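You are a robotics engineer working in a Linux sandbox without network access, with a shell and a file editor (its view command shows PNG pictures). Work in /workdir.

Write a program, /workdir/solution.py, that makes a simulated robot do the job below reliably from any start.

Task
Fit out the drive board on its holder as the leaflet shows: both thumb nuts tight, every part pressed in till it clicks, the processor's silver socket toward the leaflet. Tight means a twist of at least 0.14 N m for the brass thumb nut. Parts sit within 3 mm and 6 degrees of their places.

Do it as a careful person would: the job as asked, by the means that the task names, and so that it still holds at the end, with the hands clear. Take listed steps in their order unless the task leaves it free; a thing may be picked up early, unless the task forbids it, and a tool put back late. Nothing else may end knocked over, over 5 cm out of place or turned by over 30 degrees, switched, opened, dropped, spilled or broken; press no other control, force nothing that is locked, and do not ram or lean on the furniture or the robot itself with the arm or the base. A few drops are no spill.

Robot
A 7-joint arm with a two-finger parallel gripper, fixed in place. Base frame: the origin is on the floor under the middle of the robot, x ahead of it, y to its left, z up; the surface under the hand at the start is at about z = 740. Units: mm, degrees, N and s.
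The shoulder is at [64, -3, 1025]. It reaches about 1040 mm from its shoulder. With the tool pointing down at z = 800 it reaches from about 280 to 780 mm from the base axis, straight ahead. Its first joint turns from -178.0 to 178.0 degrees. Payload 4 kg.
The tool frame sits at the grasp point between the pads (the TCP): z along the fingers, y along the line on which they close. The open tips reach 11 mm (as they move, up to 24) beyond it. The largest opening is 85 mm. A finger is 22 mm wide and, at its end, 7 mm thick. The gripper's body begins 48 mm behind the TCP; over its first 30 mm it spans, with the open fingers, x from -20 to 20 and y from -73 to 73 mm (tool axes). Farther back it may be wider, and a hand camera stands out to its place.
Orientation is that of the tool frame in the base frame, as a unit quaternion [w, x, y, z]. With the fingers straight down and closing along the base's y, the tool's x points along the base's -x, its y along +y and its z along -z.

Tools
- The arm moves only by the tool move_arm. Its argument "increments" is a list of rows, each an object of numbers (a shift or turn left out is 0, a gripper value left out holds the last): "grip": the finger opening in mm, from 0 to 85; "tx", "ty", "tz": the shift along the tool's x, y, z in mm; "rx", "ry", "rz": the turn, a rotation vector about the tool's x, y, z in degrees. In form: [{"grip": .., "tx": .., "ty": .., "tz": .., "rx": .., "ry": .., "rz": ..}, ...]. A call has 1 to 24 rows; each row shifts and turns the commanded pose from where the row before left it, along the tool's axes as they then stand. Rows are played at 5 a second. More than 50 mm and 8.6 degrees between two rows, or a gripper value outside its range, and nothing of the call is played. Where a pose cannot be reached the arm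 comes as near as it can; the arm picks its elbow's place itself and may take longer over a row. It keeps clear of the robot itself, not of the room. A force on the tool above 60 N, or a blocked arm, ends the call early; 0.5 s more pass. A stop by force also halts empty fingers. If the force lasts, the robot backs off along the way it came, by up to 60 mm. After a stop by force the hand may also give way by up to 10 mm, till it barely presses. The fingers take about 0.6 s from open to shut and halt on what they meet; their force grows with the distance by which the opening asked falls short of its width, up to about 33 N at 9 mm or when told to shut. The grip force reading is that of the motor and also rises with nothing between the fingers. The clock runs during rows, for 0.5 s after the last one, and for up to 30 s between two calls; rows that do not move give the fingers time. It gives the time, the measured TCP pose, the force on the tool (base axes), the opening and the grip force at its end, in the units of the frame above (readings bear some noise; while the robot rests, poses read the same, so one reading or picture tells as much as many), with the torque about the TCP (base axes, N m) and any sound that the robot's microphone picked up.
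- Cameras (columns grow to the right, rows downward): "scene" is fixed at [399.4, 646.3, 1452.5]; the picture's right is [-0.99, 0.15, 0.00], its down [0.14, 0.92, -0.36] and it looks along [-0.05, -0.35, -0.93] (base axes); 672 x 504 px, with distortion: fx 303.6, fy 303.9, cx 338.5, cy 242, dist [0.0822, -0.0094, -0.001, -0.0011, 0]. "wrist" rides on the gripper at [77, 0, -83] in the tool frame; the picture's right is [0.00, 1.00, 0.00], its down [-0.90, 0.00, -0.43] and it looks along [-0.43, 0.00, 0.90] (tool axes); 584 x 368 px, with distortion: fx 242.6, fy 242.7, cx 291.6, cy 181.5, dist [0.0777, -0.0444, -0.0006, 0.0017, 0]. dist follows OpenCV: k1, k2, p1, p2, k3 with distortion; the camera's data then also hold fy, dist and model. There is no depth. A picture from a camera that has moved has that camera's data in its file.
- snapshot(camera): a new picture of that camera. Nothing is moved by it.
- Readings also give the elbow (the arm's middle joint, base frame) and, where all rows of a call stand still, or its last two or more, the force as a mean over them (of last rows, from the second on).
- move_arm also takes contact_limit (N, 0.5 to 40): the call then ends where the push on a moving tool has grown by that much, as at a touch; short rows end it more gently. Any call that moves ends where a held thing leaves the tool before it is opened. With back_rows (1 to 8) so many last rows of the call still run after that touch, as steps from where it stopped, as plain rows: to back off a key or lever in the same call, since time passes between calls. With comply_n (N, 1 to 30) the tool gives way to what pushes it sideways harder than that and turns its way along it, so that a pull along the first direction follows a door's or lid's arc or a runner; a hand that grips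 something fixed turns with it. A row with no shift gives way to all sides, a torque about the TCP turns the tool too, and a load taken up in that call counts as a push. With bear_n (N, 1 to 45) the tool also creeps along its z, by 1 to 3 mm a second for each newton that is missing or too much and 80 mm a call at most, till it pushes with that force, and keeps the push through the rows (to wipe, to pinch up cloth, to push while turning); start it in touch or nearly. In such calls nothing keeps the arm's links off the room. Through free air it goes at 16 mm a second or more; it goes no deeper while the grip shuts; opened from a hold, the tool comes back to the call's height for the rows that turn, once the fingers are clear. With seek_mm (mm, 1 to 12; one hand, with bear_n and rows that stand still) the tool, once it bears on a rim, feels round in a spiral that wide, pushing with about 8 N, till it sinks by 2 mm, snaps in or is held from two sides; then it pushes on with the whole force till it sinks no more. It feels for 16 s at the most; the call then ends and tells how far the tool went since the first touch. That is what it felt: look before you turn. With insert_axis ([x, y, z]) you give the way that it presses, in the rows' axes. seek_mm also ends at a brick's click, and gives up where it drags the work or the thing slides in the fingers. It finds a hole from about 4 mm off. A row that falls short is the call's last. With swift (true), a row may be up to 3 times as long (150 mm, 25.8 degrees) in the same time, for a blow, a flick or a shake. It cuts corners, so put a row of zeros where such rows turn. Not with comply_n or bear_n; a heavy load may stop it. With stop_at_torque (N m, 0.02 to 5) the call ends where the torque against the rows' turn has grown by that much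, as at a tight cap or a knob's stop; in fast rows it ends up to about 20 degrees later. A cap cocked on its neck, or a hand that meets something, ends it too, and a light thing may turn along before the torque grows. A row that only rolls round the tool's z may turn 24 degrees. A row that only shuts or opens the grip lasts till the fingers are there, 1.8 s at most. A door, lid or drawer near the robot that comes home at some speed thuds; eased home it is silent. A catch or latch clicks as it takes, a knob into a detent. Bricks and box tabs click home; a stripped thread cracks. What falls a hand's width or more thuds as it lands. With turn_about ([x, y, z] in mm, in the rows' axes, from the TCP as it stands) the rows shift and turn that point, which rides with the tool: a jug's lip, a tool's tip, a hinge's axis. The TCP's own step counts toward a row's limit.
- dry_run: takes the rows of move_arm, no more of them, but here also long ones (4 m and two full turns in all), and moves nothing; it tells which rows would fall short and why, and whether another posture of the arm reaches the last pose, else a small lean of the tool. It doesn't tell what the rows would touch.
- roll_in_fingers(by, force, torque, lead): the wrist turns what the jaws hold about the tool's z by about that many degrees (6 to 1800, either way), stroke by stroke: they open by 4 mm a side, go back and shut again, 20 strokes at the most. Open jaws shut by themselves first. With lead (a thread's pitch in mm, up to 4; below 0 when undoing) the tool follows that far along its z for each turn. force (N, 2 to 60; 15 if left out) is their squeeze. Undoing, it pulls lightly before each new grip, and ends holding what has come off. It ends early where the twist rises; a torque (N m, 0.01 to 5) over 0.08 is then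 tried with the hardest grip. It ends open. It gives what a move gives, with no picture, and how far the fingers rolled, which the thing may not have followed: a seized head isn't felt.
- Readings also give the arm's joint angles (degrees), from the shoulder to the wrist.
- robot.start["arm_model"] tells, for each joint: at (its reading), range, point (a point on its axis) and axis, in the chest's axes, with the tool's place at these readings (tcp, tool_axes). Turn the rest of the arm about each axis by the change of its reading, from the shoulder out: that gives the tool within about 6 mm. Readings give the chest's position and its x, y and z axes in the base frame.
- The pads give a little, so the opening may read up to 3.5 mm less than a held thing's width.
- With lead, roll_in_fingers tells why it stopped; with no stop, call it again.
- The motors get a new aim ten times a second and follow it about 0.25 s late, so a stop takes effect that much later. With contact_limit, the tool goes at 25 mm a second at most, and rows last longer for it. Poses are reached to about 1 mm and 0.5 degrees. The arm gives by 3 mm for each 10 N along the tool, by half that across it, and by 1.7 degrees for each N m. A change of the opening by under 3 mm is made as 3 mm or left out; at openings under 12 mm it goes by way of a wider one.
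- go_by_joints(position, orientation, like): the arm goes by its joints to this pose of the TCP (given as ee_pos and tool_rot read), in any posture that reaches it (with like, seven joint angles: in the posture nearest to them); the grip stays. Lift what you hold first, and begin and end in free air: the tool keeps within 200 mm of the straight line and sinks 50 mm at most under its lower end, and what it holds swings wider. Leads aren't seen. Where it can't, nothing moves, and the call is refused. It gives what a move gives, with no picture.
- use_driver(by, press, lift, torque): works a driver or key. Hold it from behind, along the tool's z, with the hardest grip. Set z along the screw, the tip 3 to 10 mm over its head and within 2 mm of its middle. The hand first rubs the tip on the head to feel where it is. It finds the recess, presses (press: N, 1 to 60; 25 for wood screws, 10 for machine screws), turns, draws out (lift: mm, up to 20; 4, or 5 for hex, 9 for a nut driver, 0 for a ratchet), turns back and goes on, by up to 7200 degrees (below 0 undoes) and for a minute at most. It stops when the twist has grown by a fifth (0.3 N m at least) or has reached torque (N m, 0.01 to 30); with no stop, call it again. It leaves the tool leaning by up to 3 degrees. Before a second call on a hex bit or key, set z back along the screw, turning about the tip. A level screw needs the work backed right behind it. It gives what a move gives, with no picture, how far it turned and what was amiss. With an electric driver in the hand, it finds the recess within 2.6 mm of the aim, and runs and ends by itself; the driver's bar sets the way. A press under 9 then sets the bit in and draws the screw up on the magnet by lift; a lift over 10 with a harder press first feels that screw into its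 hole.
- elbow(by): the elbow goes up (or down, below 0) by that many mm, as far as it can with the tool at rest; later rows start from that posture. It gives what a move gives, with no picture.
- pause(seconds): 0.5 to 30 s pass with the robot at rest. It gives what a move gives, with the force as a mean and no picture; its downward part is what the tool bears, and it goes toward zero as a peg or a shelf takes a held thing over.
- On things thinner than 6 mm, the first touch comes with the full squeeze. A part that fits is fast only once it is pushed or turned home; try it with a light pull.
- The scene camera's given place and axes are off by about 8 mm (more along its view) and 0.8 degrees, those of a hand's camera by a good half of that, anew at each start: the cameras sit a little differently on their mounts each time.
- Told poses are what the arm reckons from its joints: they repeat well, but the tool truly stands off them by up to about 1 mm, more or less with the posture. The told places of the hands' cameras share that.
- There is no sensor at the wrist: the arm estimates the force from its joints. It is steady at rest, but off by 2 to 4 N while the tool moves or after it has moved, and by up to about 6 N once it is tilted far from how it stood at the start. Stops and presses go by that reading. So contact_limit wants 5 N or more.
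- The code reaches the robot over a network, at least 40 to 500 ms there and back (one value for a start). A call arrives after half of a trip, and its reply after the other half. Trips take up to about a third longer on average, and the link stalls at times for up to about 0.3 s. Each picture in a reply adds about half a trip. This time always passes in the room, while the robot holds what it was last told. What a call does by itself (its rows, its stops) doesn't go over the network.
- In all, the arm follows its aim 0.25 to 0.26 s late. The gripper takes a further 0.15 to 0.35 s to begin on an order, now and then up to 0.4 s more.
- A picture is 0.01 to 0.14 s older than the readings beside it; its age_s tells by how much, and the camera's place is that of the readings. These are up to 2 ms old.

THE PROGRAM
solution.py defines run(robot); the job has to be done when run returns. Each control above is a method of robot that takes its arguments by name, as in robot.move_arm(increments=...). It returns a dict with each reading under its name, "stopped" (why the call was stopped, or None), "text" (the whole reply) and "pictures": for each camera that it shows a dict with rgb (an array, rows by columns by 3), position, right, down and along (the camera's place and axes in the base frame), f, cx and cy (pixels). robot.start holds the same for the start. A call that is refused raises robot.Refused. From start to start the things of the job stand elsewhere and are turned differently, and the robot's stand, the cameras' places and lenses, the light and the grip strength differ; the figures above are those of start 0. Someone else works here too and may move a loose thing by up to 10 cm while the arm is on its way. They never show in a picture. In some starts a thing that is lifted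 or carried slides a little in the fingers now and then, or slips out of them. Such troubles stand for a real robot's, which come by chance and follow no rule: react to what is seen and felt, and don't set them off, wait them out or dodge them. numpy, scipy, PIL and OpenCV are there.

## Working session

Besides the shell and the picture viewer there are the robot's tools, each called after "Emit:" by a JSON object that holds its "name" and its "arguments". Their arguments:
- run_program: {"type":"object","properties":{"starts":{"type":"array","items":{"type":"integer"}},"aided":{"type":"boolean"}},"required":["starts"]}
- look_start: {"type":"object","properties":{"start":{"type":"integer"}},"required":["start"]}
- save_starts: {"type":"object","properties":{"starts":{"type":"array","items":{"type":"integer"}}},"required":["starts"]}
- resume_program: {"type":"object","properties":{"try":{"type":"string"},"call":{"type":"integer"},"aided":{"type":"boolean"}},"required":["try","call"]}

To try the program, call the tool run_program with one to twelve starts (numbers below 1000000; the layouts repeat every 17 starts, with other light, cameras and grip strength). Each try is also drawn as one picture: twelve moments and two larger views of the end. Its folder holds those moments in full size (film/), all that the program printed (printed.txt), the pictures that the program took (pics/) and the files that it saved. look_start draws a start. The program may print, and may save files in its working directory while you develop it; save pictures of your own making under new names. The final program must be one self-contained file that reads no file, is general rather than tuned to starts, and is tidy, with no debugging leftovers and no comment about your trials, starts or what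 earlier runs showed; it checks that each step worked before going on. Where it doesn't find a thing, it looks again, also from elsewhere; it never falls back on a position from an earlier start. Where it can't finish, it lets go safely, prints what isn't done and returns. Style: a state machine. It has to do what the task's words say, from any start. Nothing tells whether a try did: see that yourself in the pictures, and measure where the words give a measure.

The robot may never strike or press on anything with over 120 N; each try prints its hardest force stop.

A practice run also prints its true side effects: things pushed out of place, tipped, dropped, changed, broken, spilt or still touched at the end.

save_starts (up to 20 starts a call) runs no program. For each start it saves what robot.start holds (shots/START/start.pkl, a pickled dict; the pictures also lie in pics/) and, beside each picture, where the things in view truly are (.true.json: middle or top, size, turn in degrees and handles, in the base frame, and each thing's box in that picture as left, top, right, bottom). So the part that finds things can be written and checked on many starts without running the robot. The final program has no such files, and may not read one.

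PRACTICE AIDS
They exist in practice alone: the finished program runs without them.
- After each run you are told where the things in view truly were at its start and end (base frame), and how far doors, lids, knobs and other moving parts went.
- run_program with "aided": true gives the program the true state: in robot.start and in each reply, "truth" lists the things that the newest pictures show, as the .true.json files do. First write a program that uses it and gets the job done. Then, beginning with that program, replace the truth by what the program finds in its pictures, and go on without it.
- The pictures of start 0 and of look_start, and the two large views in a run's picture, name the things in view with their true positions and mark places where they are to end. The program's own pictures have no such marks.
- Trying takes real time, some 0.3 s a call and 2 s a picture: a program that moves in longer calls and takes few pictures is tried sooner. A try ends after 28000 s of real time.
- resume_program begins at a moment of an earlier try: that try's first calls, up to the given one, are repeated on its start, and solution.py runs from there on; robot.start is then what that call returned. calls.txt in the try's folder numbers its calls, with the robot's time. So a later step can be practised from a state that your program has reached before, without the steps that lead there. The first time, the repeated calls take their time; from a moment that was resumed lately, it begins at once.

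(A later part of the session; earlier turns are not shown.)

```bash
cd /workdir/dev; cat h1.py; cat o_goon.py o_drop2.py o_fastnut.py; cat lg.sh
```

```text
# ---- development hooks ----
import pickle, sys, time
np.set_printoptions(suppress=True, precision=2, linewidth=170)
import builtins, traceback
_F = open('dbg.txt', 'w')
def print(*a, **k):
    builtins.print(*a, file=_F, flush=True)
    if str(a[0]).startswith(('Not done', 'All steps', 'Giving')): builtins.print(*a)
LOG = []; DEV = dict(t=0, truth=None, calls=0)
def _wrap(cls, name, after=None, before=None):
    old = getattr(cls, name)
    def new(self, *a, **k):
        if before: before(self, *a, **k)
        r = old(self, *a, **k)
        if after: after(self, r, *a, **k)
        return r
    new.__name__ = name
    setattr(cls, name, new)
_PLAIN = ('t:', 'ee_pos', 'tool_rot', 'force', 'torque', 'gripper_width', 'grip_force', 'joint angles', 'elbow', 'chest', 'heard', 'mean force', 'joints allow', 'stops so far')
def _take(arm, r, reply):
    DEV['t'] = reply['t']; DEV['reply'] = reply; DEV['gf'] = reply['grip_force']
    odd = [l for l in reply.get('text', '').split('\n') if l and not l.startswith(_PLAIN)]
    if odd and not DEV.get('quiet') and reply['t'] > 0 and 'fingers rolled' not in reply: print('   text', reply['t'], ' / '.join(odd)[:260])
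    if reply.get('heard'): print('   heard', reply['heard'], reply['t'])
_wrap(Arm, 'take', _take)
_KEY = {'board': 'drive board', 'thumb nut': 'nut', 'fuse': 'yellow fuse', 'red driver': 'red motor', 'purple driver': 'purple motor', 'white driver': 'white motor', 'terminal block': 'terminal', 'relay': 'orange relay'}
def _true(job, pose):
    k = job.step.kind; c = carry(pose, k.shape.middle)
    T = [t for t in DEV['truth'] or [] if _KEY.get(k.name, k.name) in t['name']]
    if not T: return ''
    t = min(T, key=lambda t: norm(t['centre'] - c))
    return f"err {c - t['centre']} yaw {t['yaw']} tilt {t['tilt']}"
def _look(job):
    r = job.robot.snapshot(camera='wrist'); p = r['pictures']['wrist']; DEV['truth'] = r.get('truth')
    view = View(p, job.optics); job.arm.seen_at(view.hand)
    f = sys._getframe(1); names = []
    while f and len(names) < 4: names.append(f.f_code.co_name); f = f.f_back
    name = [n for n in names if n not in ('look_at', 'new', 'note')][0]
    cv2.imwrite('v%03d.png' % len(LOG), p['rgb'][:, :, ::-1])
    LOG.append(dict(name=name, step=len(job.done), pic={k: v for k, v in p.items() if k != 'rgb'}, hold=job.hold, part=job.part, board=job.board, holder=job.holder, opening=job.arm.opening,
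                    truth=DEV['truth'], mount=job.optics.mount, t=DEV['t'], goal=job.move.goal if job.move else None, taken=job.move.part if job.move else None))
    pickle.dump(LOG, open('log.pkl', 'wb'))
    return view
Job.look = _look
def _state(name):
    _wrap(Job, name, before=lambda job: print(f"[{DEV['t']:.0f} v{len(LOG)}] {name} {job.step.name if job.todo else ''}", flush=True))
for _n in 'survey measure_holder recover finish'.split(): _state(_n)
_wrap(Job, 'measure_holder', lambda job, r: print('   holder', job.holder[:3, 3] if job.holder is not None else None, job.optics.mount[:3, 3] - TOLD_MOUNT[:3, 3]))
_rec = recognise
def recognise(view, bodies, spot, kind, rivals, *a):
    t0 = time.process_time(); M = _rec(view, bodies, spot, kind, rivals, *a); m = M[0] if M else None
    print(f"   v{len(LOG)-1} want {kind.name} at {spot[:2]}:", (m.kind.name, round(m.flaw, 2), 'up', m.pose[2, :3]) if m else None)
    return M
def _plan(job, r):
    m = job.move; a, b = m.part @ m.grasp.tool, m.goal @ m.grasp.tool
    print(f"[{DEV['t']:.0f}] plan {job.step.name}: {'FIT' if m.to_seat else 'put'} c{m.cost:.0f} w{m.grasp.width} lean {lean_of(a):.0f}>{lean_of(b):.0f} from {m.part[:2,3]} to {m.goal[:2,3]}", flush=True)
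_wrap(Job, 'plan', _plan)
_jd = judge
def judge(*a):
    r = _jd(*a); DEV['flaw'] = r[0].flaw if r else None; DEV['flaws'] = [round(float(m.flaw), 2) for m in r[:2]]; return r
_lb = locate_board
def locate_board(*a, **k):
    r = _lb(*a, **k); DEV['share'] = r[1]; DEV['bd'] = difference(a[1], r[0]); return r
_wrap(Job, 'still_there', lambda job, r, view, part: print(f"   v{len(LOG)-1} refit", None if r is None else (difference(part, r), _true(job, r)), 'flaw', round(DEV.get('flaw') or 0, 2)))
_wrap(Job, 'feel_table', lambda job, r, *a: print('   table', round(r, 2)))
def _pick(job, r):
    job.hold is not None and print('   gripped', job.arm.opening, round(DEV['gf']), difference(inverse(job.move.grasp.tool), job.hold))
_wrap(Job, 'pick', _pick)
#_wrap(Job, 'pick', lambda job, r: job.hold is not None and print('   gripped', job.arm.opening, difference(inverse(job.move.grasp.tool), job.hold)))
_wrap(Job, 'align', lambda job, r: print(f"   v{len(LOG)-1} align share {DEV['share']:.2f}", DEV['bd'], job.arm.opening, _true(job, job.arm.pose @ job.hold) if job.hold is not None else ''))
def _bear(job, r, tool, height, force, wiggle=0):
    arm = job.arm; p = job.seat[:3, 3] + height * Z
    ref = carry(arm.pose @ inverse(tool), job.seat[:3, 3]) - job.seat[:3, 3]
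    print(f"   {sys._getframe(2).f_code.co_name.replace('sinks', 'insert')} {force} {wiggle} at {ref.round(1)} F {arm.force} w {arm.opening}")
_wrap(Job, 'bear', _bear)
def _rolled(arm, r, reply):
    if 'fingers rolled' in reply: DEV['roll'] = reply
_wrap(Arm, 'take', _rolled)
def _roll(arm, r, pose, *a):
    R = DEV['roll']; y = ''
    if DEV['truth'] is not None and a[0] < 700:
        y = [(t['centre'][2], t['yaw']) for t in DEV['job'].robot.snapshot(camera='wrist')['truth'] if 'nut' in t['name'] and apart(np.array(t['centre']), pose[:3, 3]) < 10]
    print('   roll', a[:3], R['fingers rolled'], r, (R['stopped'] or '')[:30] if not r else '', R['joint angles'][2::4], y)
_wrap(Arm, 'roll', _roll)
_tp = turn_of_pins
def turn_of_pins(view, hold, opening):
    r = _tp(view, hold, opening); job = DEV['job']
    T = [t for e in LOG if e['truth'] for t in e['truth'] if 'buzzer' in t['name'] and t['tilt'] < 3 and t['centre'][2] < 751]
    print('   pins', r[0], round(r[1], 2), 'err', T and round(wrap(2 * (r[0] - T[-1]['yaw'] + bearing(job.move.part[:3, 0]))) / 2))
    return r
_wrap(Job, 'second_look', lambda job, r, spot, poses: print('   second', DEV.get('flaws'), r[2, :3], _true(job, r)))
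_wrap(Job, 'slide', lambda job, r, view: print(f"   v{len(LOG)-1} slide {r[0]:.1f} tilt {r[1]:.0f}"))
_arrived = Arm.arrived
def _arr(arm, pose):
    e = difference(pose, arm.pose); r = _arrived(arm, pose)
    if not r: print('   short', DEV['t'], e, arm.pose[:3, 3], DEV['reply']['joint angles'], arm.kinematics.joints(arm.pose))
    return r
Arm.arrived = _arr
_wrap(Job, 'take_posture', before=lambda job: DEV['t'] > 0 and print('   POSTURE', DEV['t'], job.arm.pose[:3, 3], job.arm.joints, job.arm.kinematics.joints(job.arm.pose).round()))
_re = Arm.raise_elbow
def _raise(arm):
    j, p = arm.joints[2], arm.pose; DEV['quiet'] = True
    try: _re(arm)
    finally:
        DEV['quiet'] = False
        if abs(j) > 15: DEV.setdefault('elbows', []).append((j, arm.joints[2], norm(difference(p, arm.pose)[:3])))
Arm.raise_elbow = _raise
def _elbows(job):
    E = np.abs(DEV.get('elbows', [(0, 0, 0)])); print('elbows', len(E), np.median(E, 0), E.max(0))
_wrap(Job, 'finish', before=_elbows)
_wrap(Job, 'run', before=lambda job: DEV.update(job=job), after=lambda job, r: print('end t', DEV['t'], 'cpu', round(time.process_time())))
_run = run
def run(robot):
    try: _run(robot)
    except Exception:
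        print(traceback.format_exc()[-1500:]); builtins.print('CRASH')
_sm = stray_match
def stray_match(views, earlier, kind, board, solids):
    t0 = time.process_time(); m = _sm(views, earlier, kind, board, solids)
    print(f"   v{len(LOG)-3} stray", m and (round(m.flaw, 2), carry(inverse(board) @ m.pose, kind.shape.middle), 'tilt', round(angle_between(m.pose[:3, 2], Z)), _true(DEV['job'], m.pose)), '%.0fs' % (time.process_time() - t0))
    return m
_wrap(Planner, 'retrieval', lambda p, m, pose: print('   retrieval', m and (round(m.cost), m.grasp.width, 'lean', round(lean_of(pose @ m.grasp.tool)), 'side', round((pose @ m.grasp.tool)[2, 1], 2))))
_wrap(Job, 'retrieve', lambda job, r: print('   retrieved'))
_wrap(Job, 'take', lambda job, r, *a: sys._getframe(2).f_code.co_name == 'retrieve' and print('   took', job.arm.opening))

def _run_on(self):
    DEV['job'] = self
    state = self.begin
    while state:
        try:
            state = state()
        except (Interrupted, self.robot.Refused) as trouble:
            print(f"Interrupted: {trouble}")
            self.mishaps += 1
            state = self.recover if self.mishaps < 6 else self.next_step
            if state == self.next_step and self.hold is not None: self.let_go()
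        except GiveUp as reason:
            print(f"Giving up: {reason}")
            state = self.next_step if self.holder is not None else self.finish
    print('end t', DEV['t'], 'cpu', round(time.process_time()))
Job.run = _run_on

_travel = Job.travel
def _dropping(job, pose, opening=None):
    n = len(job.done)
    if job.hold is None or job.step.kind is BOARDS or DEV.setdefault('dropped', {}).get(n, 0) >= DEV.get('drops', 1): return _travel(job, pose, opening)
    rng = DEV.setdefault('rng', np.random.default_rng(int(abs(job.holder[0, 3] * 1000))))
    if not job.move.to_seat and rng.uniform() < 0.5: return _travel(job, pose, opening)
    DEV['dropped'][n] = DEV['dropped'].get(n, 0) + 1
    points = np.vstack([hand_points(round(job.arm.opening), round(job.arm.opening)), carry(job.hold, job.step.kind.shape.corners), job.held_bulk()])
    path = job.room.route(job.arm.aim, pose, points)[:-1]
    job.arm.follow(path[:max(1, int(rng.uniform(0, 0.8) * len(path)))])
    print('DROP', job.step.name, job.arm.pose[:3, 3])
    job.arm.grip(job.arm.opening + 12)
    job.arm.rise(15)
    raise Interrupted('dropped on purpose')
Job.travel = _dropping

def _fast(job):
    tool = job.move.goal @ job.move.grasp.tool
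    tool = tool @ turn(Z, job.arm.kinematics.joints(tool)[6] - ROLL_START)
    job.arm.roll(raised(tool, NUT_PITCH * 6 - 1), 360, LIGHT_SQUEEZE, FIRM_TORQUE, NUT_PITCH)
    return job.next_step
Job.tighten = _fast
#!/bin/bash
# compact log: lg.sh run from-pattern to-pattern
grep -v "text [0-9.]* joints allow[^/]*$" /workdir/runs/$1/dbg.txt | sed -E 's/np\.float64\(([^)]*)\)/\1/g; s/array\(//g; s/ +/ /g; s/\[ /[/g; s/ \]/]/g; s/0\. /0 /g; s/0\.\]/0]/g' | sed -n "/${2:-.}/,/${3:-XXXX}/p" | cut -c1-${W:-150}
```

```bash
cd /workdir/dev; for s in 63 64 65 66 67 51 52 53 54 55 56 57; do echo "== $s: $(grep -c POSTURE ../runs/048_start$s/dbg.txt) post; $(grep elbows ../runs/048_start$s/dbg.txt); $(grep -c 'out of reach' ../runs/048_start$s/dbg.txt) oor; $(grep 'end t' ../runs/048_start$s/dbg.txt)"; grep "Interrupted" ../runs/048_start$s/dbg.txt | grep -v "on purpose" | sort | uniq -c | cut -c1-160; done
```

```text
== 63: 21 post; elbows 130 [28.9  17.05  0.22] [57.1  43.4  15.16]; 0 oor; end t 2843.8 cpu 387
      1 Interrupted: stopped in row 11: the held thing left the tool; the commanded pose is now the measured one
      1 Interrupted: stopped in row 13: the held thing left the tool; the commanded pose is now the measured one
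      1 Interrupted: stopped in row 20: the held thing left the tool; the commanded pose is now the measured one
      1 Interrupted: stopped in row 9: the held thing left the tool; the commanded pose is now the measured one
      5 Interrupted: the arm fell short of a pose
== 64: 1 post; elbows 147 [24.5  16.8   0.22] [60.7 48.7  2.6]; 0 oor; end t 3348.3 cpu 393
      1 Interrupted: stopped in row 22: the held thing left the tool; the commanded pose is now the measured one
      1 Interrupted: stopped in row 2: the held thing left the tool; the commanded pose is now the measured one
      1 Interrupted: stopped in row 3: the held thing left the tool; the commanded pose is now the measured one
      1 Interrupted: stopped in row 8: the held thing left the tool; the commanded pose is now the measured one
== 65: 37 post; elbows 172 [26.1  17.05  0.28] [68.7  48.9   1.12]; 0 oor; end t 3628.8 cpu 311
      2 Interrupted: stopped in row 13: the held thing left the tool; the commanded pose is now the measured one
      1 Interrupted: stopped in row 1: the held thing left the tool; the commanded pose is now the measured one
      1 Interrupted: stopped in row 21: the held thing left the tool; the commanded pose is now the measured one
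      1 Interrupted: stopped in row 5: the held thing left the tool; the commanded pose is now the measured one
     12 Interrupted: the arm fell short of a pose
      1 Interrupted: the relay has slid in the fingers
== 66: 0 post; elbows 178 [22.25 15.55  0.24] [62.8  42.7   1.27]; 0 oor; end t 3149.4 cpu 408
      1 Interrupted: stopped in row 18: the force on the tool passed its limit at 60 N (the readings are from after the stop); the commanded pose is now the mea
      1 Interrupted: stopped in row 19: the force on the tool passed its limit at 60 N (the readings are from after the stop); the commanded pose is now the mea
      1 Interrupted: stopped in row 4: the held thing left the tool; the commanded pose is now the measured one
      1 Interrupted: stopped in row 6: the held thing left the tool; the commanded pose is now the measured one
      1 Interrupted: stopped in row 7: the force on the tool passed its limit at 60 N (the readings are from after the stop); the commanded pose is now the meas
== 67: 0 post; elbows 137 [23.8 17.1  0.3] [61.1  42.5   0.99]; 0 oor; end t 2874.2 cpu 461
== 51: 23 post; elbows 172 [29.2  16.55  0.28] [70.6 50.8  1.1]; 0 oor; end t 3445.2 cpu 380
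      2 Interrupted: it found no way there; nothing moved
== 52: 0 post; elbows 126 [24.35 15.5   0.3 ] [60.1  34.7   1.33]; 0 oor; end t 2513.8 cpu 374
      1 Interrupted: the fingers did not close on the white driver
== 53: 33 post; elbows 169 [26.6  17.3   0.24] [56.5  45.    1.17]; 0 oor; end t 4302.5 cpu 395
      1 Interrupted: stopped in row 17: the held thing left the tool; the commanded pose is now the measured one
      1 Interrupted: stopped in row 5: the held thing left the tool; the commanded pose is now the measured one
      1 Interrupted: stopped in row 7: the held thing left the tool; the commanded pose is now the measured one
     11 Interrupted: the arm fell short of a pose
      1 Interrupted: the white driver has slid in the fingers
== 54: 0 post; elbows 97 [24.5  15.9   0.24] [57.9 41.5  1.3]; 0 oor; end t 2461.1 cpu 361
== 55: 1 post; elbows 139 [22.4  15.9   0.22] [64.4  38.9   2.33]; 0 oor; end t 3325.8 cpu 365
== 56: 0 post; elbows 171 [24.   14.3   0.35] [59.   41.3   1.21]; 0 oor; end t 3388.1 cpu 445
      1 Interrupted: the fingers did not close on the second thumb nut
== 57: 12 post; elbows 132 [25.   15.8   0.26] [68.7  63.    1.14]; 0 oor; end t 3449.5 cpu 425
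      1 Interrupted: stopped in row 19: the held thing left the tool; the commanded pose is now the measured one
      1 Interrupted: stopped in row 22: the held thing left the tool; the commanded pose is now the measured one
      1 Interrupted: stopped in row 5: the held thing left the tool; the commanded pose is now the measured one
      3 Interrupted: the arm fell short of a pose
      1 Interrupted: the white driver has slid in the fingers
```

```bash
cd /workdir/dev; W=170 ./lg.sh 048_start64 "Fitted: white" "Giving up" | tail -50
```

```text
 v161 refit ([0.08, -0.12, 0 , 0 , 0 , 0]), 'err [-1.03 -1.08 0.01] yaw 69.0 tilt 0') flaw 0.09
 gripped 17.2 31 [0.16 0 -0.1 0 -0 0]
DROP buzzer [459.03 90.95 826.39]
Interrupted: dropped on purpose
[1670 v162] recover buzzer
 v162 stray (1.98, [29.22, 38.78, 22.97]), 'tilt', 111, 'err [276.55 -95.38 34.63] yaw -37.0 tilt 180') 6s
 v168 want buzzer at [380.72 159.49]: ('buzzer', 0.08, 'up', [-0., 0., -1.]))
 second [0.16, 0.33] [-0 0 -1.] err [-0.31 -1.23 0.01] yaw -37.0 tilt 180
[1730] plan buzzer: put c38 w16.8 lean 44>-46 from [380.69 159.77] to [479.07 202.86]
 v171 refit ([0.01, -0.01, 0 , 0 , 0 , 0]), 'err [-0.32 -1.24 0.01] yaw -37.0 tilt 180') flaw 0.11
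 gripped 16.8 19 [0.19 0 0.22 0 0.06 0]
 v172 want buzzer at [481.08 199.65]: ('buzzer', 0.07, 'up', [-1., 0., 0]))
[1772] plan buzzer: put c8 w16.8 lean 44>-46 from [479.12 204.78] to [520 240]
 v174 refit ([0 , 0.35, -0.16, -0.22, 0 , 0]), 'err [-0.52 -0.75 -0.6] yaw -159.0 tilt 90') flaw 0.04
 gripped 16.8 31 [-0.24 0 -0.39 0 0.16 0]
 v175 want buzzer at [518.8 242.27]: ('buzzer', 0.02, 'up', [0., 0., 1.]))
[1815] plan buzzer: put c7 w16.8 lean 30>30 from [518.79 242.16] to [520 240]
 v177 refit ([-0.07, -0.04, 0 , 0 , 0 , 0]), 'err [-0.29 -0.86 0.01] yaw 135.0 tilt 0') flaw 0.05
 gripped 16.8 18 [0 0.14 0.22 0.19 0 0]
 pins 148 0.92 err 1
[1841] plan buzzer: FIT c-1 w17 lean -0>-0 from [520 240] to [618.45 124.63]
 v179 refit ([1.09, -1.09, 0 , 0 , 0 , 0]), 'err [-0.02 -0.46 0.01] yaw 147.0 tilt 0') flaw 0.02
 v180 slide -0.2 tilt 6
 gripped 16.8 31 [-1.1 0 0.25 0 0.43 -0]
 v181 slide 0.2 tilt 5
 v181 align share 0.83 [0.04 0.04 0.55 0.01 0.04 -0.26] 16.8 err [-0.5 0.5 -0.07] yaw -78.0 tilt 0
 insert 5 0 at [0.1 0.1 5.] F [0.6 -1.5 2.9] w 16.8
 insert 5 2 at [-0.5 0.6 4.9] F [0.9 0 5.3] w 16.8
 insert 7 2.5 at [-0.4 0.6 4.8] F [-1.9 -1.6 6.5] w 16.8
 insert 9 3.5 at [-0.6 0.3 4.7] F [-0.8 0.6 5.] w 16.8
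 insert 11 3.5 at [-0.6 0.3 4.6] F [-2.5 0.5 7.7] w 16.8
 insert 13 3 at [-0.6 0.3 4.6] F [-0.3 0.6 8.4] w 16.8
 insert 15 2.5 at [-0.6 0.4 4.6] F [-1.2 -0.4 12.] w 16.8
 insert 5 0 at [-1.1 -0.5 4.8] F [-1.8 -0.7 1.8] w 16.8
 insert 5 2 at [-2. -0.4 4.6] F [-4.1 -0.2 5.2] w 16.8
 insert 7 2.5 at [-2.4 -0.4 4.2] F [-2.6 -1.6 6.7] w 16.8
 insert 9 3.5 at [-3.1 -1.5 3.7] F [-4.4 -2.1 7.3] w 16.8
 insert 11 3.5 at [-3.6 -0.7 3.1] F [-4.7 -2.7 10.2] w 16.8
 insert 13 3 at [-3.4 0 2.5] F [-2.8 -1.4 10.7] w 16.8
 push 13 0 at [-1.8 -0.1 2.5] F [-0.1 -0.6 11.3] w 16.8
 push 16 1.5 at [-1.9 -0.1 2.4] F [-2.1 -0.4 13.2] w 16.8
 push 19 1.5 at [-2. 0.1 2.3] F [-0.7 0.1 14.7] w 16.8
 push 22 1.5 at [-2.2 -0.1 1.1] F [-0.9 -1.8 15.1] w 16.8
 text 1983.2 stopped in row 1: the force on the tool changed by as much as was asked; the commanded pose now lies on the row's line, as far along as the tool got
 push 12 0 at [-0.2 -0.3 6.] F [-1.3 -1. 7.6] w 0.0
 push 18 1 at [-0.4 -0.3 6.] F [-1.6 -2.1 14.] w 0.0
 push 25 1 at [-0.6 -0.4 6.] F [-2. -1. 16.9] w 0.0
 push 32 1 at [-1. -0.2 5.8] F [-0.5 -2. 22.6] w 0.0
 push 36 1 at [-1.1 -0.1 5.8] F [-0.7 -1. 25.] w 0.0
Giving up: the buzzer does not click
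```

```bash
cd /workdir/dev; W=190 ./lg.sh 048_start63 | grep -B2 -A1 "POSTURE\|short" | head -70
```

```text
Interrupted: stopped in row 11: the held thing left the tool; the commanded pose is now the measured one
[298 v41] recover first thumb nut
 POSTURE 310.9 [502.5 189.51 878.56] [66.5 28.6 41.7 127.7 47.3 -0.4 -80.5] [36. 24. 0 127. 93. 19. -123.]
 v41 stray (0.6, [-117.5 , -46.44, -6.55]), 'tilt', 64, 'err [-0.06 -6.03 6.55] yaw -68.0 tilt 0') 9s
--
 roll (360, 15, 0.25) 360.0 False [24.1, -108.5] [(771.0, -127.0)]
Fitted: first thumb nut
 POSTURE 427.7 [502.58 189.75 877.73] [66.9 28.9 42.2 127.8 43.1 -0.7 -76.9] [35. 25. 0 127. 94. 19. -124.]
 v52 want thumb nut at [784.67 300.65]: ('fuse', 0.21, 'up', [-1., 0., 0]))
--
 roll (360, 15, 0.25) 360.0 False [32.4, -106.6] [(771.0, -135.0)]
Fitted: second thumb nut
 POSTURE 624.9 [503.31 189.88 877.65] [67.4 29.3 42.6 127.7 31.1 -0.6 -65.2] [36. 25. 0 127. 93. 20 -124.]
 POSTURE 636.1 [502.51 188.88 878.55] [66.7 28.8 41.8 127.6 63.8 -0.1 -97.5] [35. 24. 0 127. 93. 19. -123.]
 POSTURE 648.2 [502.51 189.38 878.15] [67.6 29.2 43.4 127.9 64.3 -1.4 -97.9] [36. 25. 0 127. 94. 19. -124.]
Interrupted: the arm fell short of a pose
[654 v67] recover processor
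--
 push 13 0 at [-0.3 -0.1 0.6] F [0.3 1.4 11.3] w 18.1
Fitted: processor
 POSTURE 785.7 [502.74 189.86 877.41] [65.7 28.6 40.8 127.5 29. -0.1 -62.5] [35. 25. 0 127. 92. 19. -122.]
 POSTURE 796.9 [502.24 189.26 877.81] [67.8 29.3 43.4 127.9 63.8 -1.3 -97.8] [36. 25. 0 127. 94. 19. -124.]
 POSTURE 809.2 [502.44 189.86 877.61] [67.9 29.4 43.4 127.8 66.7 -0.9 -100.9] [36. 25. 0 127. 93. 20 -124.]
Interrupted: the arm fell short of a pose
[815 v76] recover red driver
--
 push 22 1.5 at [-0.2 -0.1 -1.2] F [2.8 0.7 17.6] w 10.0
Fitted: red driver
 POSTURE 1133.2 [502.6 189.46 878.36] [66. 28.5 41.1 127.7 8.4 -0.4 -41.7] [35. 24. 0 127. 93. 19. -123.]
 v106 want purple driver at [508.66 145.4]: ('purple driver', 0.34, 'up', [-0.97, 0 , -0.22]))
--
 push 22 0 at [-0.8 0.2 -1.1] F [-0.2 -1.3 19.4] w 10.0
Fitted: white driver
 short 1603.6 [-13.83 6.81 1.52 -1.44 -2.84 -0.58] [492.61 182.55 868.8] [44.0, 25.0, 11.3, 126.6, 80.3, 14.3, -111.2] [35.34 24.89 0 126.37 83.37 19.21 -113.44]
 short 1605.2 [13.81 -5.91 -3.17 1.28 2.81 0.27] [512.51 195.35 888.5] [39.4, 24.1, 5.0, 127.0, 102.0, 18.0, -132.5] [35.56 24.12 0 127.18 101.87 20.11 -131.94]
 v156 want buzzer at [723.13 225.37]: ('buzzer', 0.1, 'up', [0., 0., 1.]))
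--
Interrupted: dropped on purpose
[1797 v175] recover relay
 POSTURE 1808.1 [501.74 189.52 879.42] [66.1 28.2 41.1 127.7 48.1 -0.1 -81.3] [35. 24. 0 127. 92. 19. -122.]
 POSTURE 1821.2 [502.74 190.12 879.02] [66.5 28.6 41.6 127.6 62.6 -0.1 -96.4] [36. 24. 0 127. 92. 19. -123.]
 v175 stray (1.01, [36.89, 38.75, 10.65]), 'tilt', 177, 'err [114.51 147.42 22.86] yaw -92.0 tilt 90') 7s
--
 push 19 0 at [-0.2 -0.6 -0.3] F [-0.3 -0.2 15.1] w 18.9
Fitted: relay
 POSTURE 1980.5 [503.23 189.45 878.98] [66.1 28.5 41.2 127.6 15.3 -0.2 -48.2] [35. 24. 0 127. 93. 19. -123.]
 POSTURE 1991.4 [502.73 190.25 878.28] [66.6 28.8 41.8 127.6 63.2 -0.3 -96.5] [36. 25. 0 127. 93. 19. -123.]
 POSTURE 2003.5 [502.63 189.55 878.68] [67.7 29.1 43.2 127.8 65.6 -0.9 -99.5] [36. 24. 0 127. 93. 20 -124.]
Interrupted: the arm fell short of a pose
[2009 v189] recover fuse
--
 push 19 0 at [-0.5 -1.4 -0.6] F [4.5 1.1 13.6] w 18.9
Fitted: fuse
 POSTURE 2174.2 [503.35 188.99 877.43] [43.4 24.8 10.5 127.3 -83.7 -15. 52.7] [35. 25. 0 127. 95. 19. -125.]
 POSTURE 2189.3 [502.95 190.19 878.23] [66.6 28.8 41.8 127.6 64.2 -0.4 -97.5] [36. 25. 0 127. 93. 19. -123.]
 POSTURE 2201.5 [502.75 189.99 878.43] [66.7 28.8 42. 127.6 66.9 -0.4 -100.3] [36. 25. 0 127. 93. 19. -123.]
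Interrupted: the arm fell short of a pose
[2207 v204] recover first terminal block
--
Interrupted: stopped in row 20: the held thing left the tool; the commanded pose is now the measured one
[2489 v232] recover second terminal block
 POSTURE 2501.5 [502.81 190.74 877.52] [67.1 29.2 42.1 127.5 58.4 -0.2 -92.8] [36. 25. 0 127. 92. 20 -123.]
 v232 stray (1.1, [11.52, 10.78, 12.79]), 'tilt', 62, 'err [54.38 -43.86 -0.57] yaw -90.0 tilt 0') 9s
--
 push 22 1.5 at [-0.1 -0.4 0.9] F [1.9 0.4 14.1] w 11.8
Fitted: second terminal block
 POSTURE 2721.2 [502.74 190.45 878.2] [66.6 28.8 41.7 127.8 22.7 -0.6 -56.3] [36. 25. 0 127. 94. 19. -124.]
 POSTURE 2732.2 [502.94 189.75 877.4] [67.1 29.2 42.4 127.6 62.8 -0.7 -96.7] [36. 25. 0 127. 93. 20 -123.]
 POSTURE 2744.5 [503.24 190.55 877.4] [66.2 28.8 41.3 127.4 67.3 -0.1 -100.9] [36. 25. 0 127. 92. 19. -123.]
Interrupted: the arm fell short of a pose
```

```bash
cd /workdir/dev; for s in 64 65 51 53 55 57; do echo == $s; W=190 ./lg.sh 048_start$s | grep "POSTURE" | awk '{k=int($3/1)" "; print}' | sed -E 's/\.[0-9]+//g' | cut -d' ' -f4- | sed -E 's/\[([0-9-]+)[0-9] ([0-9-]+)[0-9] ([0-9]+)[0-9]\]/\1 \2 \3/' | awk '{k=$1" "$2" "$3; if(!(k in c)){o[++n]=k; l[k]=$0}; c[k]++} END{for(i=1;i<=n;i++) print c[o[i]], l[o[i]]}'; done; W=190 ./lg.sh 048_start51 | grep -B6 -A3 "no way there"
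```

```text
== 64
1 49 9 98 [64 5 48 127 19 15 -33] [20 5. 0 126. 37. 19. -52.]
== 65
34 45 20 86 [68 27 33 133 -63. -8 23.] [43. 25. 0 132. 100 24. -138.]
1 [457 205 862.] [68 27 34 133 -59 -8. 19] [43. 25. 0 132. 101. 23. -139.]
1 [457 206. 862] [76 30 45 133 -12 -3 -27] [43. 25. 0 132. 101. 23. -139.]
1 45 -1 82 [-66 48 -46 136 55 -11 -160] [-33. 37. 0 138. -101. 43. -8.]
== 51
21 45 19 87 [67 24 32 133 -77 -9 38] [43. 23. 0 132. 96. 23. -133.]
1 [453 199. 873] [68 25 33 133 -77 -8 39.] [43. 23. 0 132. 95. 23. -133.]
1 45 20 87 [79 29 49 133 12 -2 -52] [43. 23. 0 132. 97. 23. -134.]
== 53
33 50 19 87 [66. 30 41 127. 43 -0 -77] [36. 26. 0 126. 93. 20 -124.]
== 55
1 59 13 82 [58 46 38 120 -37 -11. 165] [32. 41. 0 119. 110 34. 27.]
== 57
2 41 9 95 [93 -5 63. 141. 66 22 -87] [27. -1. 0 139. 58. 18. -79.]
1 55 39 79 [69 80 50 36 -6. 88 -107] [57. 76. 0 35. 40 93. -124.]
8 58 33 79 [59 49 18 109 -61 -21 17] [47. 49. 0 109. 113. 33. -151.]
1 [580 334 797.] [61 50 21 109. -60 -19 15] [47. 49. 0 108. 113. 33. -150]
 push 13 0 at [-0.8 -1.1 3.4] F [0 -0.9 10.2] w 18.0
 heard snap 1056.0
 push 16 1.5 at [-1.1 -1.1 0.4] F [0.2 -1.1 8.] w 18.0
 push 19 0 at [-1.1 -1.2 0.3] F [0 -1. 15.1] w 18.0
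Fitted: processor
 POSTURE 1073.2 [454.11 199.68 872.81] [71.1 25.8 37.4 133.6 -71.6 -7. 32.7] [43. 23. 0 132. 96. 23. -134.]
Interrupted: it found no way there; nothing moved
[1075 v89] recover red driver
 v89 want red driver at [600.03 -80.28]: ('red driver', 0.28, 'up', [-0.97, 0 , -0.22]))
[1092] plan red driver: put c24 w20.3 lean -59>44 from [599.89 -85.86] to [580 -40]
--
 v225 slide 0.4 tilt 2
 gripped 11.9 38 [0.43 0 0.07 -0 0.11 -0]
DROP second terminal block [540.45 120.57 827.51]
Interrupted: dropped on purpose
[2904 v226] recover second terminal block
 POSTURE 2924.2 [455.17 199.25 873.51] [72. 26.1 38.4 133.7 -69.9 -6.9 30.6] [43. 23. 0 133. 97. 24. -135.]
Interrupted: it found no way there; nothing moved
[2926 v227] recover second terminal block
 POSTURE 2944.8 [454.67 199.04 873.1] [70.1 25.7 35.2 133.6 -74.8 -8.9 35.3] [43. 23. 0 133. 97. 24. -135.]
 v227 stray (0.37, [74.46, -27.37, 9.34]), 'tilt', 9, 'err [1.89 -0.08 -2.05] yaw 66.0 tilt 0') 6s
```

```bash
cd /workdir/dev; W=170 ./lg.sh 048_start66 | grep -B14 -A6 "limit at 60 N.*$" | grep -v "^ text" | head -90
```

```text
[1446] plan purple driver: put c10 w15.2 lean 44>-61 from [584.24 218.43] to [580 220]
 v192 refit ([-0.04, -0.01, -0.02, 0 , -0.02, 0.01]), 'err [1.03 0.19 -0.35] yaw 68.0 tilt 105') flaw 0.18
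 gripped 15.6 17 [0 -0.42 -0.11 -0.02 0 0]
 v193 want purple driver at [579.37 220.74]: ('purple driver', 0.43, 'up', [0., 0., 1.]))
[1483] plan purple driver: FIT c-1 w10 lean -0>-0 from [579.33 220.84] to [608.33 398.87]
 v194 refit ([-0.09, -0.32, 0 , 0 , 0 , -0.05]), 'err [1.45 -0.47 0.15] yaw -144.0 tilt 0') flaw 0.3
 v195 slide -0.0 tilt 0
 gripped 10.1 25 [0 0.29 0.07 0.16 -0 0]
 v196 slide -0.4 tilt -3
 v196 align share 0.79 [0.33 -0.17 -0.07 -0.04 0.01 0.06] 10.1 err [0.94 -0.31 -0.65] yaw -90.0 tilt 0
 short 1508.8 [-0.49 0.83 -2.99 -0.08 -0.29 -0.07] [608.91 399.39 817.24] [33.0, 63.5, -9.4, 43.1, 8.8, 73.6, 140.3] [36.1 63.12 0 43.23 0.11 73.31 143.99]
 insert 5 0 at [1.9 0.9 18.6] F [-1.7 -2.1 23.8] w 10.1
 insert 5 2 at [2.4 1.8 18.2] F [-2.5 -2.6 21.7] w 10.1
 insert 7 2.5 at [2.8 2.4 18.2] F [-0.1 -2.3 22.1] w 10.1
Interrupted: stopped in row 18: the force on the tool passed its limit at 60 N (the readings are from after the stop); the commanded pose is now the measured one
[1530 v197] recover purple driver
 v197 want purple driver at [579.35 220.47]: ('purple driver', 0.42, 'up', [0., 0., 1.]))
[1544] plan purple driver: FIT c-1 w10 lean -0>-0 from [579.29 220.55] to [608.16 398.58]
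 v198 refit ([0.11, -0.15, 0 , 0 , 0 , -0.38]), 'err [0.47 -0.51 0.15] yaw -144.0 tilt 0') flaw 0.29
 v199 slide -0.6 tilt -2
 gripped 10.1 20 [0 -0.26 -0.32 -0.1 0 -0]
 v200 slide -0.5 tilt -4
 v200 align share 0.81 [-0.28 0.92 0.14 -0.05 -0.02 0] 10.1 err [1.58 -0.35 -0.51] yaw -90.0 tilt 0
 insert 5 0 at [1.8 -0.7 12.1] F [-1. -2.8 12.] w 10.1
 insert 5 2 at [1.9 0.6 12.3] F [-1.7 -1.9 12.6] w 10.1
 insert 7 2.5 at [0.4 1.4 11.8] F [-3.6 -1.7 11.3] w 10.1
 insert 9 3.5 at [-0.6 1.5 12.] F [-2.3 -0.4 15.2] w 10.1
 insert 11 3.5 at [-0.8 1.2 12.] F [-2.9 -3.7 16.6] w 10.1
 insert 13 3 at [0.4 1. 11.9] F [-2.7 -0.2 18.9] w 10.1
 insert 15 2.5 at [0.6 1.1 11.9] F [-2.2 -1.1 17.6] w 10.1
 insert 5 0 at [0.8 1. 12.] F [-2.6 -1.4 11.7] w 10.1
 insert 5 2 at [1.2 0.5 11.7] F [0 0 9.2] w 10.1
Interrupted: stopped in row 7: the force on the tool passed its limit at 60 N (the readings are from after the stop); the commanded pose is now the measured one
[1619 v201] recover purple driver
 v201 want purple driver at [579.9 221.16]: ('purple driver', 0.42, 'up', [0., 0., 1.]))
[1633] plan purple driver: FIT c-1 w10 lean -0>-0 from [579.78 221.17] to [609.09 398.87]
 v202 refit ([0.36, -0.18, 0 , 0 , 0 , 0.03]), 'err [1.18 0.24 0.15] yaw -144.0 tilt 0') flaw 0.34
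 v203 slide -0.4 tilt 2
 gripped 10.1 26 [0 -0.08 -0.08 -0.2 0 -0]
 v204 slide 0.2 tilt -5
 v204 align share 0.86 [0.45 0.15 -0.05 -0.05 -0.02 0.06] 10.1 err [0.38 0.05 1.71] yaw -90.0 tilt 0
 insert 5 0 at [1.3 0.6 12.8] F [-1.7 -0.4 11.4] w 10.3
 insert 5 2 at [0.2 0.4 12.7] F [-1.9 -2.9 12.7] w 10.3
 insert 7 2.5 at [0.1 1.7 12.3] F [-1.2 -1.6 11.1] w 10.1
 insert 9 3.5 at [-1.5 2.2 12.3] F [-3.1 -0.9 14.] w 10.1
 insert 11 3.5 at [-0.7 0.8 12.4] F [-1.7 -0.6 15.4] w 10.1
 insert 13 3 at [0 0.5 12.2] F [-1.3 -1.1 17.4] w 10.1
 insert 15 2.5 at [0.4 0.7 12.2] F [-0.4 -1. 20.4] w 10.1
 insert 5 0 at [0.5 0.7 12.2] F [-2.4 -2.3 11.] w 10.1
 insert 5 2 at [0.5 1.5 12.3] F [-1.5 -0.3 12.7] w 10.1
 insert 7 2.5 at [-0.3 0.9 12.4] F [-3.2 -2.1 14.] w 10.1
 insert 9 3.5 at [-2.2 1.3 12.] F [-3.9 -2.5 15.4] w 10.1
Interrupted: stopped in row 19: the force on the tool passed its limit at 60 N (the readings are from after the stop); the commanded pose is now the measured one
[1719 v205] recover purple driver
 v205 want purple driver at [581.02 221.17]: ('purple driver', 0.41, 'up', [0., 0., 1.]))
[1732] plan purple driver: FIT c-1 w10 lean -0>-0 from [580.76 221.44] to [609.24 398.46]
 v206 refit ([-0.11, -0.01, 0 , 0 , 0 , 0.05]), 'err [0.68 0.36 0.15] yaw -144.0 tilt 0') flaw 0.3
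 v207 slide -0.4 tilt -1
 gripped 10.1 19 [-0 -0.98 0.64 0.05 -0 0]
```

```bash
cd /workdir/dev; cat src/60_ground.py src/53_kinds.py
```

```text
# ---------------------------------------------------------------------------
# The table, on a millimetre grid
# ---------------------------------------------------------------------------

TABLE, PART_HEIGHT, BULK_HEIGHT = 740.0, 23, 150
# The leaflet's stand slopes up from this far behind the holder's middle, and the next workplace begins this far to its right.
LEAFLET_DISTANCE, NEIGHBOUR_DISTANCE = 228, 305


class Ground:
    """A mosaic of the table, where it is not bare, and how high things stand on it."""

    CORNER, SIZE, LEVEL = np.array([100.0, -500.0]), (1000, 1400), TABLE + 7

    def __init__(self):
        self.colours = np.ones(self.SIZE + (3,), np.float32)
        self.clutter = np.ones(self.SIZE, bool)
        self.sharpness = np.zeros(self.SIZE, np.float32)
        self.former_light = np.zeros(self.SIZE, np.float32)

    def cells(self, points):
        return np.clip(np.round(points[..., :2] - self.CORNER), 0, np.subtract(self.SIZE, 1)).astype(int)

    def spot(self, row, column):
        return np.array([*(self.CORNER + (row, column)), TABLE])

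    def footprint(self, shape, pose):
        """The cells under each solid of a body, as outlines for OpenCV, with the solid's top."""
        for corners in np.split(carry(pose, shape.corners), shape.first[1:]):
            yield cv2.convexHull(self.cells(corners)[:, ::-1].astype(np.int32)), corners[len(corners) // 2:, 2].mean()

    def wipe(self, shape, pose, margin):
        """Takes a known body out of the clutter."""
        mask = np.zeros(self.SIZE, np.uint8)
        for outline, _ in self.footprint(shape, pose):
            cv2.fillConvexPoly(mask, outline, 1)
        self.clutter &= ~grown(mask > 0, margin)

    def add(self, view, bodies=()):
        """Enters a picture, apart from what the known bodies cover in it."""
        usable = ~grown(view.silhouette(bodies), 2)
        usable[FREE_ROWS:] = False
        rows, columns = [np.arange(2, size, 5) + corner for size, corner in zip(self.SIZE, self.CORNER)]
        grid = np.dstack(np.broadcast_arrays(rows[:, None], columns, self.LEVEL))
        distance = np.linalg.norm(grid - view.camera[:3, 3], axis=2)
        coarse = np.dstack([view.pixels(grid), (view.camera[2, 3] - self.LEVEL) / distance, distance])
        fine = cv2.resize(coarse.astype(np.float32), self.SIZE[::-1], interpolation=cv2.INTER_LINEAR)
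        pixels, steepness, sharpness = np.ascontiguousarray(fine[..., :2]), fine[..., 2], fine[..., 2] ** 3 / fine[..., 3]
        seen, busy = [cv2.remap(mask.astype(np.float32), pixels, None, cv2.INTER_LINEAR) > share
                      for mask, share in ((usable, 0.9), (view.busy, 0.5))]
        seen &= steepness > 0.62
        overhead = steepness > 0.87
        self.clutter[seen] = (busy & (self.clutter | overhead))[seen]
        better = seen & (overhead | (sharpness > self.sharpness))
        self.colours[better] = cv2.remap(view.ratio, pixels, None, cv2.INTER_LINEAR)[better]
        self.sharpness[better] = sharpness[better]

    def remember(self):
        """Notes how light the bare table is, so that what falls on it later stands out."""
        self.former_light = np.minimum(self.colours.mean(2), 1) * ~grown(self.clutter, 8)

    def bulky(self):
        """The clutter that is too large to be loose parts."""
        solid = cv2.morphologyEx(self.clutter.astype(np.uint8), cv2.MORPH_CLOSE, np.ones((3, 3)))
        solid = cv2.morphologyEx(solid, cv2.MORPH_OPEN, np.ones((5, 5)))
        _, labels, stats, _ = cv2.connectedComponentsWithStats(solid)
        return (stats[:, 4] > 1700)[labels] & (solid > 0)

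    def candidates(self, colour, holder, centre, reach):
        """Spots before the leaflet where something small lies; those that are new or of that colour, and near the centre, first."""
        new = np.clip((self.former_light - self.colours.mean(2) - 0.03) / 0.1, 0, 1)
        weight = new + (0.1 + likeness(self.colours, colour)) * (self.clutter & (self.sharpness > 0))
        score = cv2.GaussianBlur(weight, (0, 0), 6) - 1.5 * cv2.blur(weight, (61, 61))
        along, behind = self.coordinates(holder)
        zone = (np.hypot(along, behind) < 520) & ((behind < LEAFLET_DISTANCE) | (along < -260))
        zone &= np.hypot(*self.coordinates(np.eye(4))) > 280
        peaks = np.argwhere((score > 0.02) & (score >= cv2.dilate(score, np.ones((29, 29)))) & zone)
        foreign = grown(self.bulky(), 12) | (along > NEIGHBOUR_DISTANCE)

        def promise(cell):
            return score[cell] * (0.1 if foreign[cell] else 1) / (1 + (apart(self.spot(*cell), centre) / reach) ** 6)

        return [self.spot(*cell) for cell in sorted(map(tuple, peaks), key=promise, reverse=True)]

    def middle(self, spot, colour, radius):
        """The middle of the thing that lies at or near a spot, or None where the table is bare. A white one may show in pieces."""
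        low, gap = np.maximum(self.cells(spot) - 40, 0), 13 if colour == "white" else 3
        near = np.s_[low[0]:low[0] + 81, low[1]:low[1] + 81]
        clutter = cv2.morphologyEx(self.clutter[near].astype(np.uint8), cv2.MORPH_CLOSE, np.ones((gap, gap)))
        _, labels, stats, _ = cv2.connectedComponentsWithStats(cv2.morphologyEx(clutter, cv2.MORPH_OPEN, np.ones((3, 3))))
        cells, centre = np.argwhere((labels > 0) & (stats[:, 4] > 50)[labels]), self.cells(spot) - low
        distances = np.linalg.norm(cells - centre, axis=1)
        if not (distances < 20).any():
            return None
        centre = cells[distances.argmin()]
        cells = np.argwhere(labels == labels[tuple(centre)])
        weights = 1 + 0.5 * likeness(self.colours[near], colour)[tuple(cells.T)]
        for _ in range(10):
            centre = np.average(cells, 0, weights * (np.linalg.norm(cells - centre, axis=1) < radius) + 1e-9)
        return self.spot(*(low + centre))

    def hints(self, spot, colour):
        """Whether some of a material's colour shows at a spot."""
        row, column = np.maximum(self.cells(spot) - 10, 0)
        return likeness(self.colours[row:row + 21, column:column + 21], colour).mean() > 0.04

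    def heights(self, bodies, holder, slack=0):
        """How high things may stand over each cell. With slack, unknown things are taken to be that much slimmer."""
        solid = cv2.morphologyEx(self.clutter.astype(np.uint8), cv2.MORPH_OPEN, np.ones((3, 3)))
        heights = TABLE + np.where(self.bulky(), BULK_HEIGHT, PART_HEIGHT * solid).astype(np.float32)
        heights = cv2.erode(heights, np.ones((2 * slack + 1,) * 2))
        tops = [entry for shape, pose in bodies for entry in self.footprint(shape, pose)]
        known = np.zeros_like(heights)
        for outline, top in sorted(tops, key=lambda entry: entry[1]):
            cv2.fillConvexPoly(known, outline, top)
        if holder is not None:
            along, behind = self.coordinates(holder)
            slope = np.clip(2.1 * (behind - LEAFLET_DISTANCE) + 15, 0, 290)
            known = np.maximum(known, TABLE + slope * ((behind > LEAFLET_DISTANCE) & (along > -260)))
            known = np.maximum(known, TABLE + BULK_HEIGHT * (grown(solid > 0, 10 - slack) & (along > NEIGHBOUR_DISTANCE)))
        return np.maximum(heights, known).astype(np.float32)

    def coordinates(self, frame):
        """Each cell's x and y in a level frame."""
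        rows, columns = np.ogrid[:self.SIZE[0], :self.SIZE[1]]
        x, y = np.float32(rows + self.CORNER[0] - frame[0, 3]), np.float32(columns + self.CORNER[1] - frame[1, 3])
        return [x * np.float32(frame[0, axis]) + y * np.float32(frame[1, axis]) for axis in (0, 1)]

    def plates(self, mask, size):
        """Poses of the rectangles of about that size in a mask of the grid, the best match first."""
        def rounded(mask, operation, width):
            return cv2.morphologyEx(mask, operation, cv2.getStructuringElement(cv2.MORPH_ELLIPSE, (width, width)))
        mask = rounded(rounded(mask[::2, ::2].astype(np.uint8), cv2.MORPH_CLOSE, 3), cv2.MORPH_OPEN, 3)
        solid = np.zeros_like(mask)
        cv2.drawContours(solid, cv2.findContours(mask, cv2.RETR_EXTERNAL, cv2.CHAIN_APPROX_SIMPLE)[0], -1, 1, -1)
        found = []
        for contour in cv2.findContours(rounded(solid, cv2.MORPH_OPEN, 29), cv2.RETR_EXTERNAL, cv2.CHAIN_APPROX_NONE)[0]:
            corners = 2 * cv2.boxPoints(cv2.minAreaRect(contour))[:, ::-1]
            long, short = sorted([corners[1] - corners[0], corners[2] - corners[1]], key=norm, reverse=True)
            mismatch = np.abs(np.array([norm(long), norm(short)]) / size - 1).max()
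            if mismatch < 0.2:
                found.append((mismatch, shift(self.spot(*corners.mean(0))) @ turn(Z, bearing(long))))
        return [pose for _, pose in sorted(found, key=lambda entry: entry[0])]

    def holders(self):
        return self.plates((self.colours.mean(2) < 0.6) & (colourfulness(self.colours) < 0.15), HOLDER_SIZE)

    def boards(self):
        return self.plates(greenness(self.colours) > 0.05, BOARD_SIZE)


def likeness(image, material):
    """From 0 to 1, how well each pixel goes with a material's hue. Glare and shade change little of that."""
    light = image.mean(2)
    if material in ("black", "white"):
        return np.clip((0.75 - light) / 0.2, 0, 1) * np.clip((0.35 - colourfulness(image)) / 0.2, 0, 1)
    hue = np.float32(MATERIALS[material][0])
    tint, wanted = image - light[..., None], hue - hue.mean()
    strength = np.linalg.norm(tint, axis=2) + 1e-6
    agreement = tint @ wanted / (strength * norm(wanted))
    return np.exp((agreement - 1) / 0.03) * np.clip(strength / (0.5 * norm(wanted)), 0, 1) ** 2


def greenness(image):
    return image[..., 1] - (image[..., 0] + image[..., 2]) / 2


# The tool's pose in a part's frame, the width between the pads, and how much it counts against a plan.
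Grasp = namedtuple("Grasp", "tool width cost")
ACROSS_X, ACROSS_Y = (90, 270), (0, 180)
SPINS = [turn(Z, angle) for angle in range(0, 360, 15)]


def from_above(headings, width, tips, leans=(0, -7, 7, -14, 14), at=(0, 0), cost=0.0):
    """Grasps of an upright part with the fingertips reaching down to a height."""
    return [Grasp(downward((*at, tips + PAD * abs(toward(lean)[1])), heading, lean) @ shift(0, 0, -tip_reach(width)),
                  width, cost + abs(lean) / 2) for heading in headings for lean in leans]


def by_the_ends(lean):
    """A slanting pinch of the fuse as it lies flat, which leaves its blades free."""
    tips = np.array([9.3, 0, -2]) + PAD * np.array([-toward(lean)[0], 0, toward(lean)[1]])
    return Grasp(turn(Y, -90) @ downward(tips, 0, lean) @ shift(0, 0, -tip_reach(18.8)), 18.8, abs(lean - 42))


class Kind:
    """A sort of part.

    colour: the material that gives it away; turns: how often it repeats in a full turn; is_round: whether its body is;
    rests: the turns that lay it on each side it can rest on; topples: turns from which it falls upright by itself;
    grasps: the ways to hold it for fitting; ready: its axis that points up when one of these can be taken;
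    entry: how far over its seat it starts to go in."""

    def __init__(self, name, shape, colour, turns, rests, grasps, ready=Z, entry=None, is_round=False, topples=()):
        self.name, self.shape, self.colour, self.turns, self.grasps, self.ready = name, shape, colour, turns, grasps, ready
        self.entry, self.is_round = entry or -shape.low[2], is_round
        self.twins = [turn(Z, angle) for angle in range(0, 360, 360 // turns)]
        self.rests, self.topples = [[self.resting(turn(vector)) for vector in vectors] for vectors in (rests, topples)]

    def resting(self, pose):
        """That orientation, resting on the plane z = 0 with the part's middle over the origin."""
        pose = placed(pose, np.zeros(3)) @ shift(-self.shape.middle)
        return raised(pose, -carry(pose, self.shape.corners)[:, 2].min())

    def same_side(self, pose, other):
        """Whether the part lies on the same side in both poses."""
        return any((pose @ twin)[2, :3] @ other[2, :3] > 0.95 for twin in (SPINS if self.is_round else self.twins))

    def slant(self, pose):
        """How far the part has to be tipped before it can be taken for fitting."""
        return min(angle_between((pose @ twin)[2, :3], self.ready) for twin in self.twins)


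def driver(colour):
    return Kind(colour + " driver", driver_shape(colour), colour, 2, (103 * Y, 0 * Y, 105 * X, 180 * Y),
                from_above(ACROSS_X, 10, 6))


BOARDS = Kind("board", BOARD, "board", 1, (0 * Y,),
              from_above(ACROSS_X, 16, 10, range(-45, 46, 5), (7, 0)) + from_above(ACROSS_Y, 30, 10, range(-45, 46, 5), (7, 0), 2),
              entry=13)
NUTS = Kind("thumb nut", NUT, "brass", 24, (0 * Y, 50 * Y, 90 * Y, 180 * Y), from_above([0], 21, 4, [0]), entry=11.4,
            is_round=True)
PROCESSORS = Kind("processor", PROCESSOR, "blue", 1, (0 * Y, 82 * Y, -82 * Y, 180 * Y),
                  from_above(ACROSS_X, 17.8, 0.7, (0, -7, 7)), topples=(75 * X, -75 * X))
RED_DRIVER, PURPLE_DRIVER, WHITE_DRIVER = driver("red"), driver("purple"), driver("white")
BUZZERS = Kind("buzzer", BUZZER, "black", 2, (0 * Y, 90 * Y, 180 * Y), from_above(range(0, 360, 15), 17, 2, (0, -7, 7)),
               is_round=True)
RELAYS = Kind("relay", RELAY, "orange", 2, (90 * Y, 0 * Y, 90 * X, 180 * Y),
              from_above(ACROSS_X, 15.3, 3) + from_above(ACROSS_Y, 18.8, 3))
FUSES = Kind("fuse", FUSE, "yellow", 2, (90 * Y, 90 * X, 180 * Y), [by_the_ends(lean) for lean in (37, 42)], ready=X)
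TERMINALS = Kind("terminal block", TERMINAL, "green", 2, (-90 * X, 0 * X, 90 * Y, 180 * Y),
                 from_above(ACROSS_Y, 11.9, 3) + from_above(ACROSS_X, 20.7, 3, cost=4))
KNOBS = Kind("knob", KNOB, "black", 24, (0 * Y, 90 * Y, 180 * Y), from_above([0], 18.7, 4, [0]), entry=8.9, is_round=True)

Step = namedtuple("Step", "name kind seat")


def on_socket(name, kind, at):
    return Step(name, kind, shift(*at, SOCKETS[at][0][2][1]))


# The leaflet's steps, with each seat in the board's frame. The board's y points at the leaflet.
STEPS = (
    Step("board", BOARDS, np.eye(4)),
    Step("first thumb nut", NUTS, shift(-76, -51, 0)),
    Step("second thumb nut", NUTS, shift(76, 51, 0)),
    on_socket("processor", PROCESSORS, (-66, 2)),
    on_socket("red driver", RED_DRIVER, (-44, 38)),
    on_socket("purple driver", PURPLE_DRIVER, (-4, 38)),
    on_socket("white driver", WHITE_DRIVER, (36, 38)),
    on_socket("buzzer", BUZZERS, (-30, 0)),
    on_socket("relay", RELAYS, (42, -1)),
    on_socket("fuse", FUSES, (72, -1)),
    on_socket("first terminal block", TERMINALS, (-32, -44)),
    on_socket("second terminal block", TERMINALS, (4, -44)),
    Step("knob", KNOBS, shift(42, -42, 7.4)),
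)
RIVALS = list(dict.fromkeys(step.kind for step in STEPS[1:]))
```

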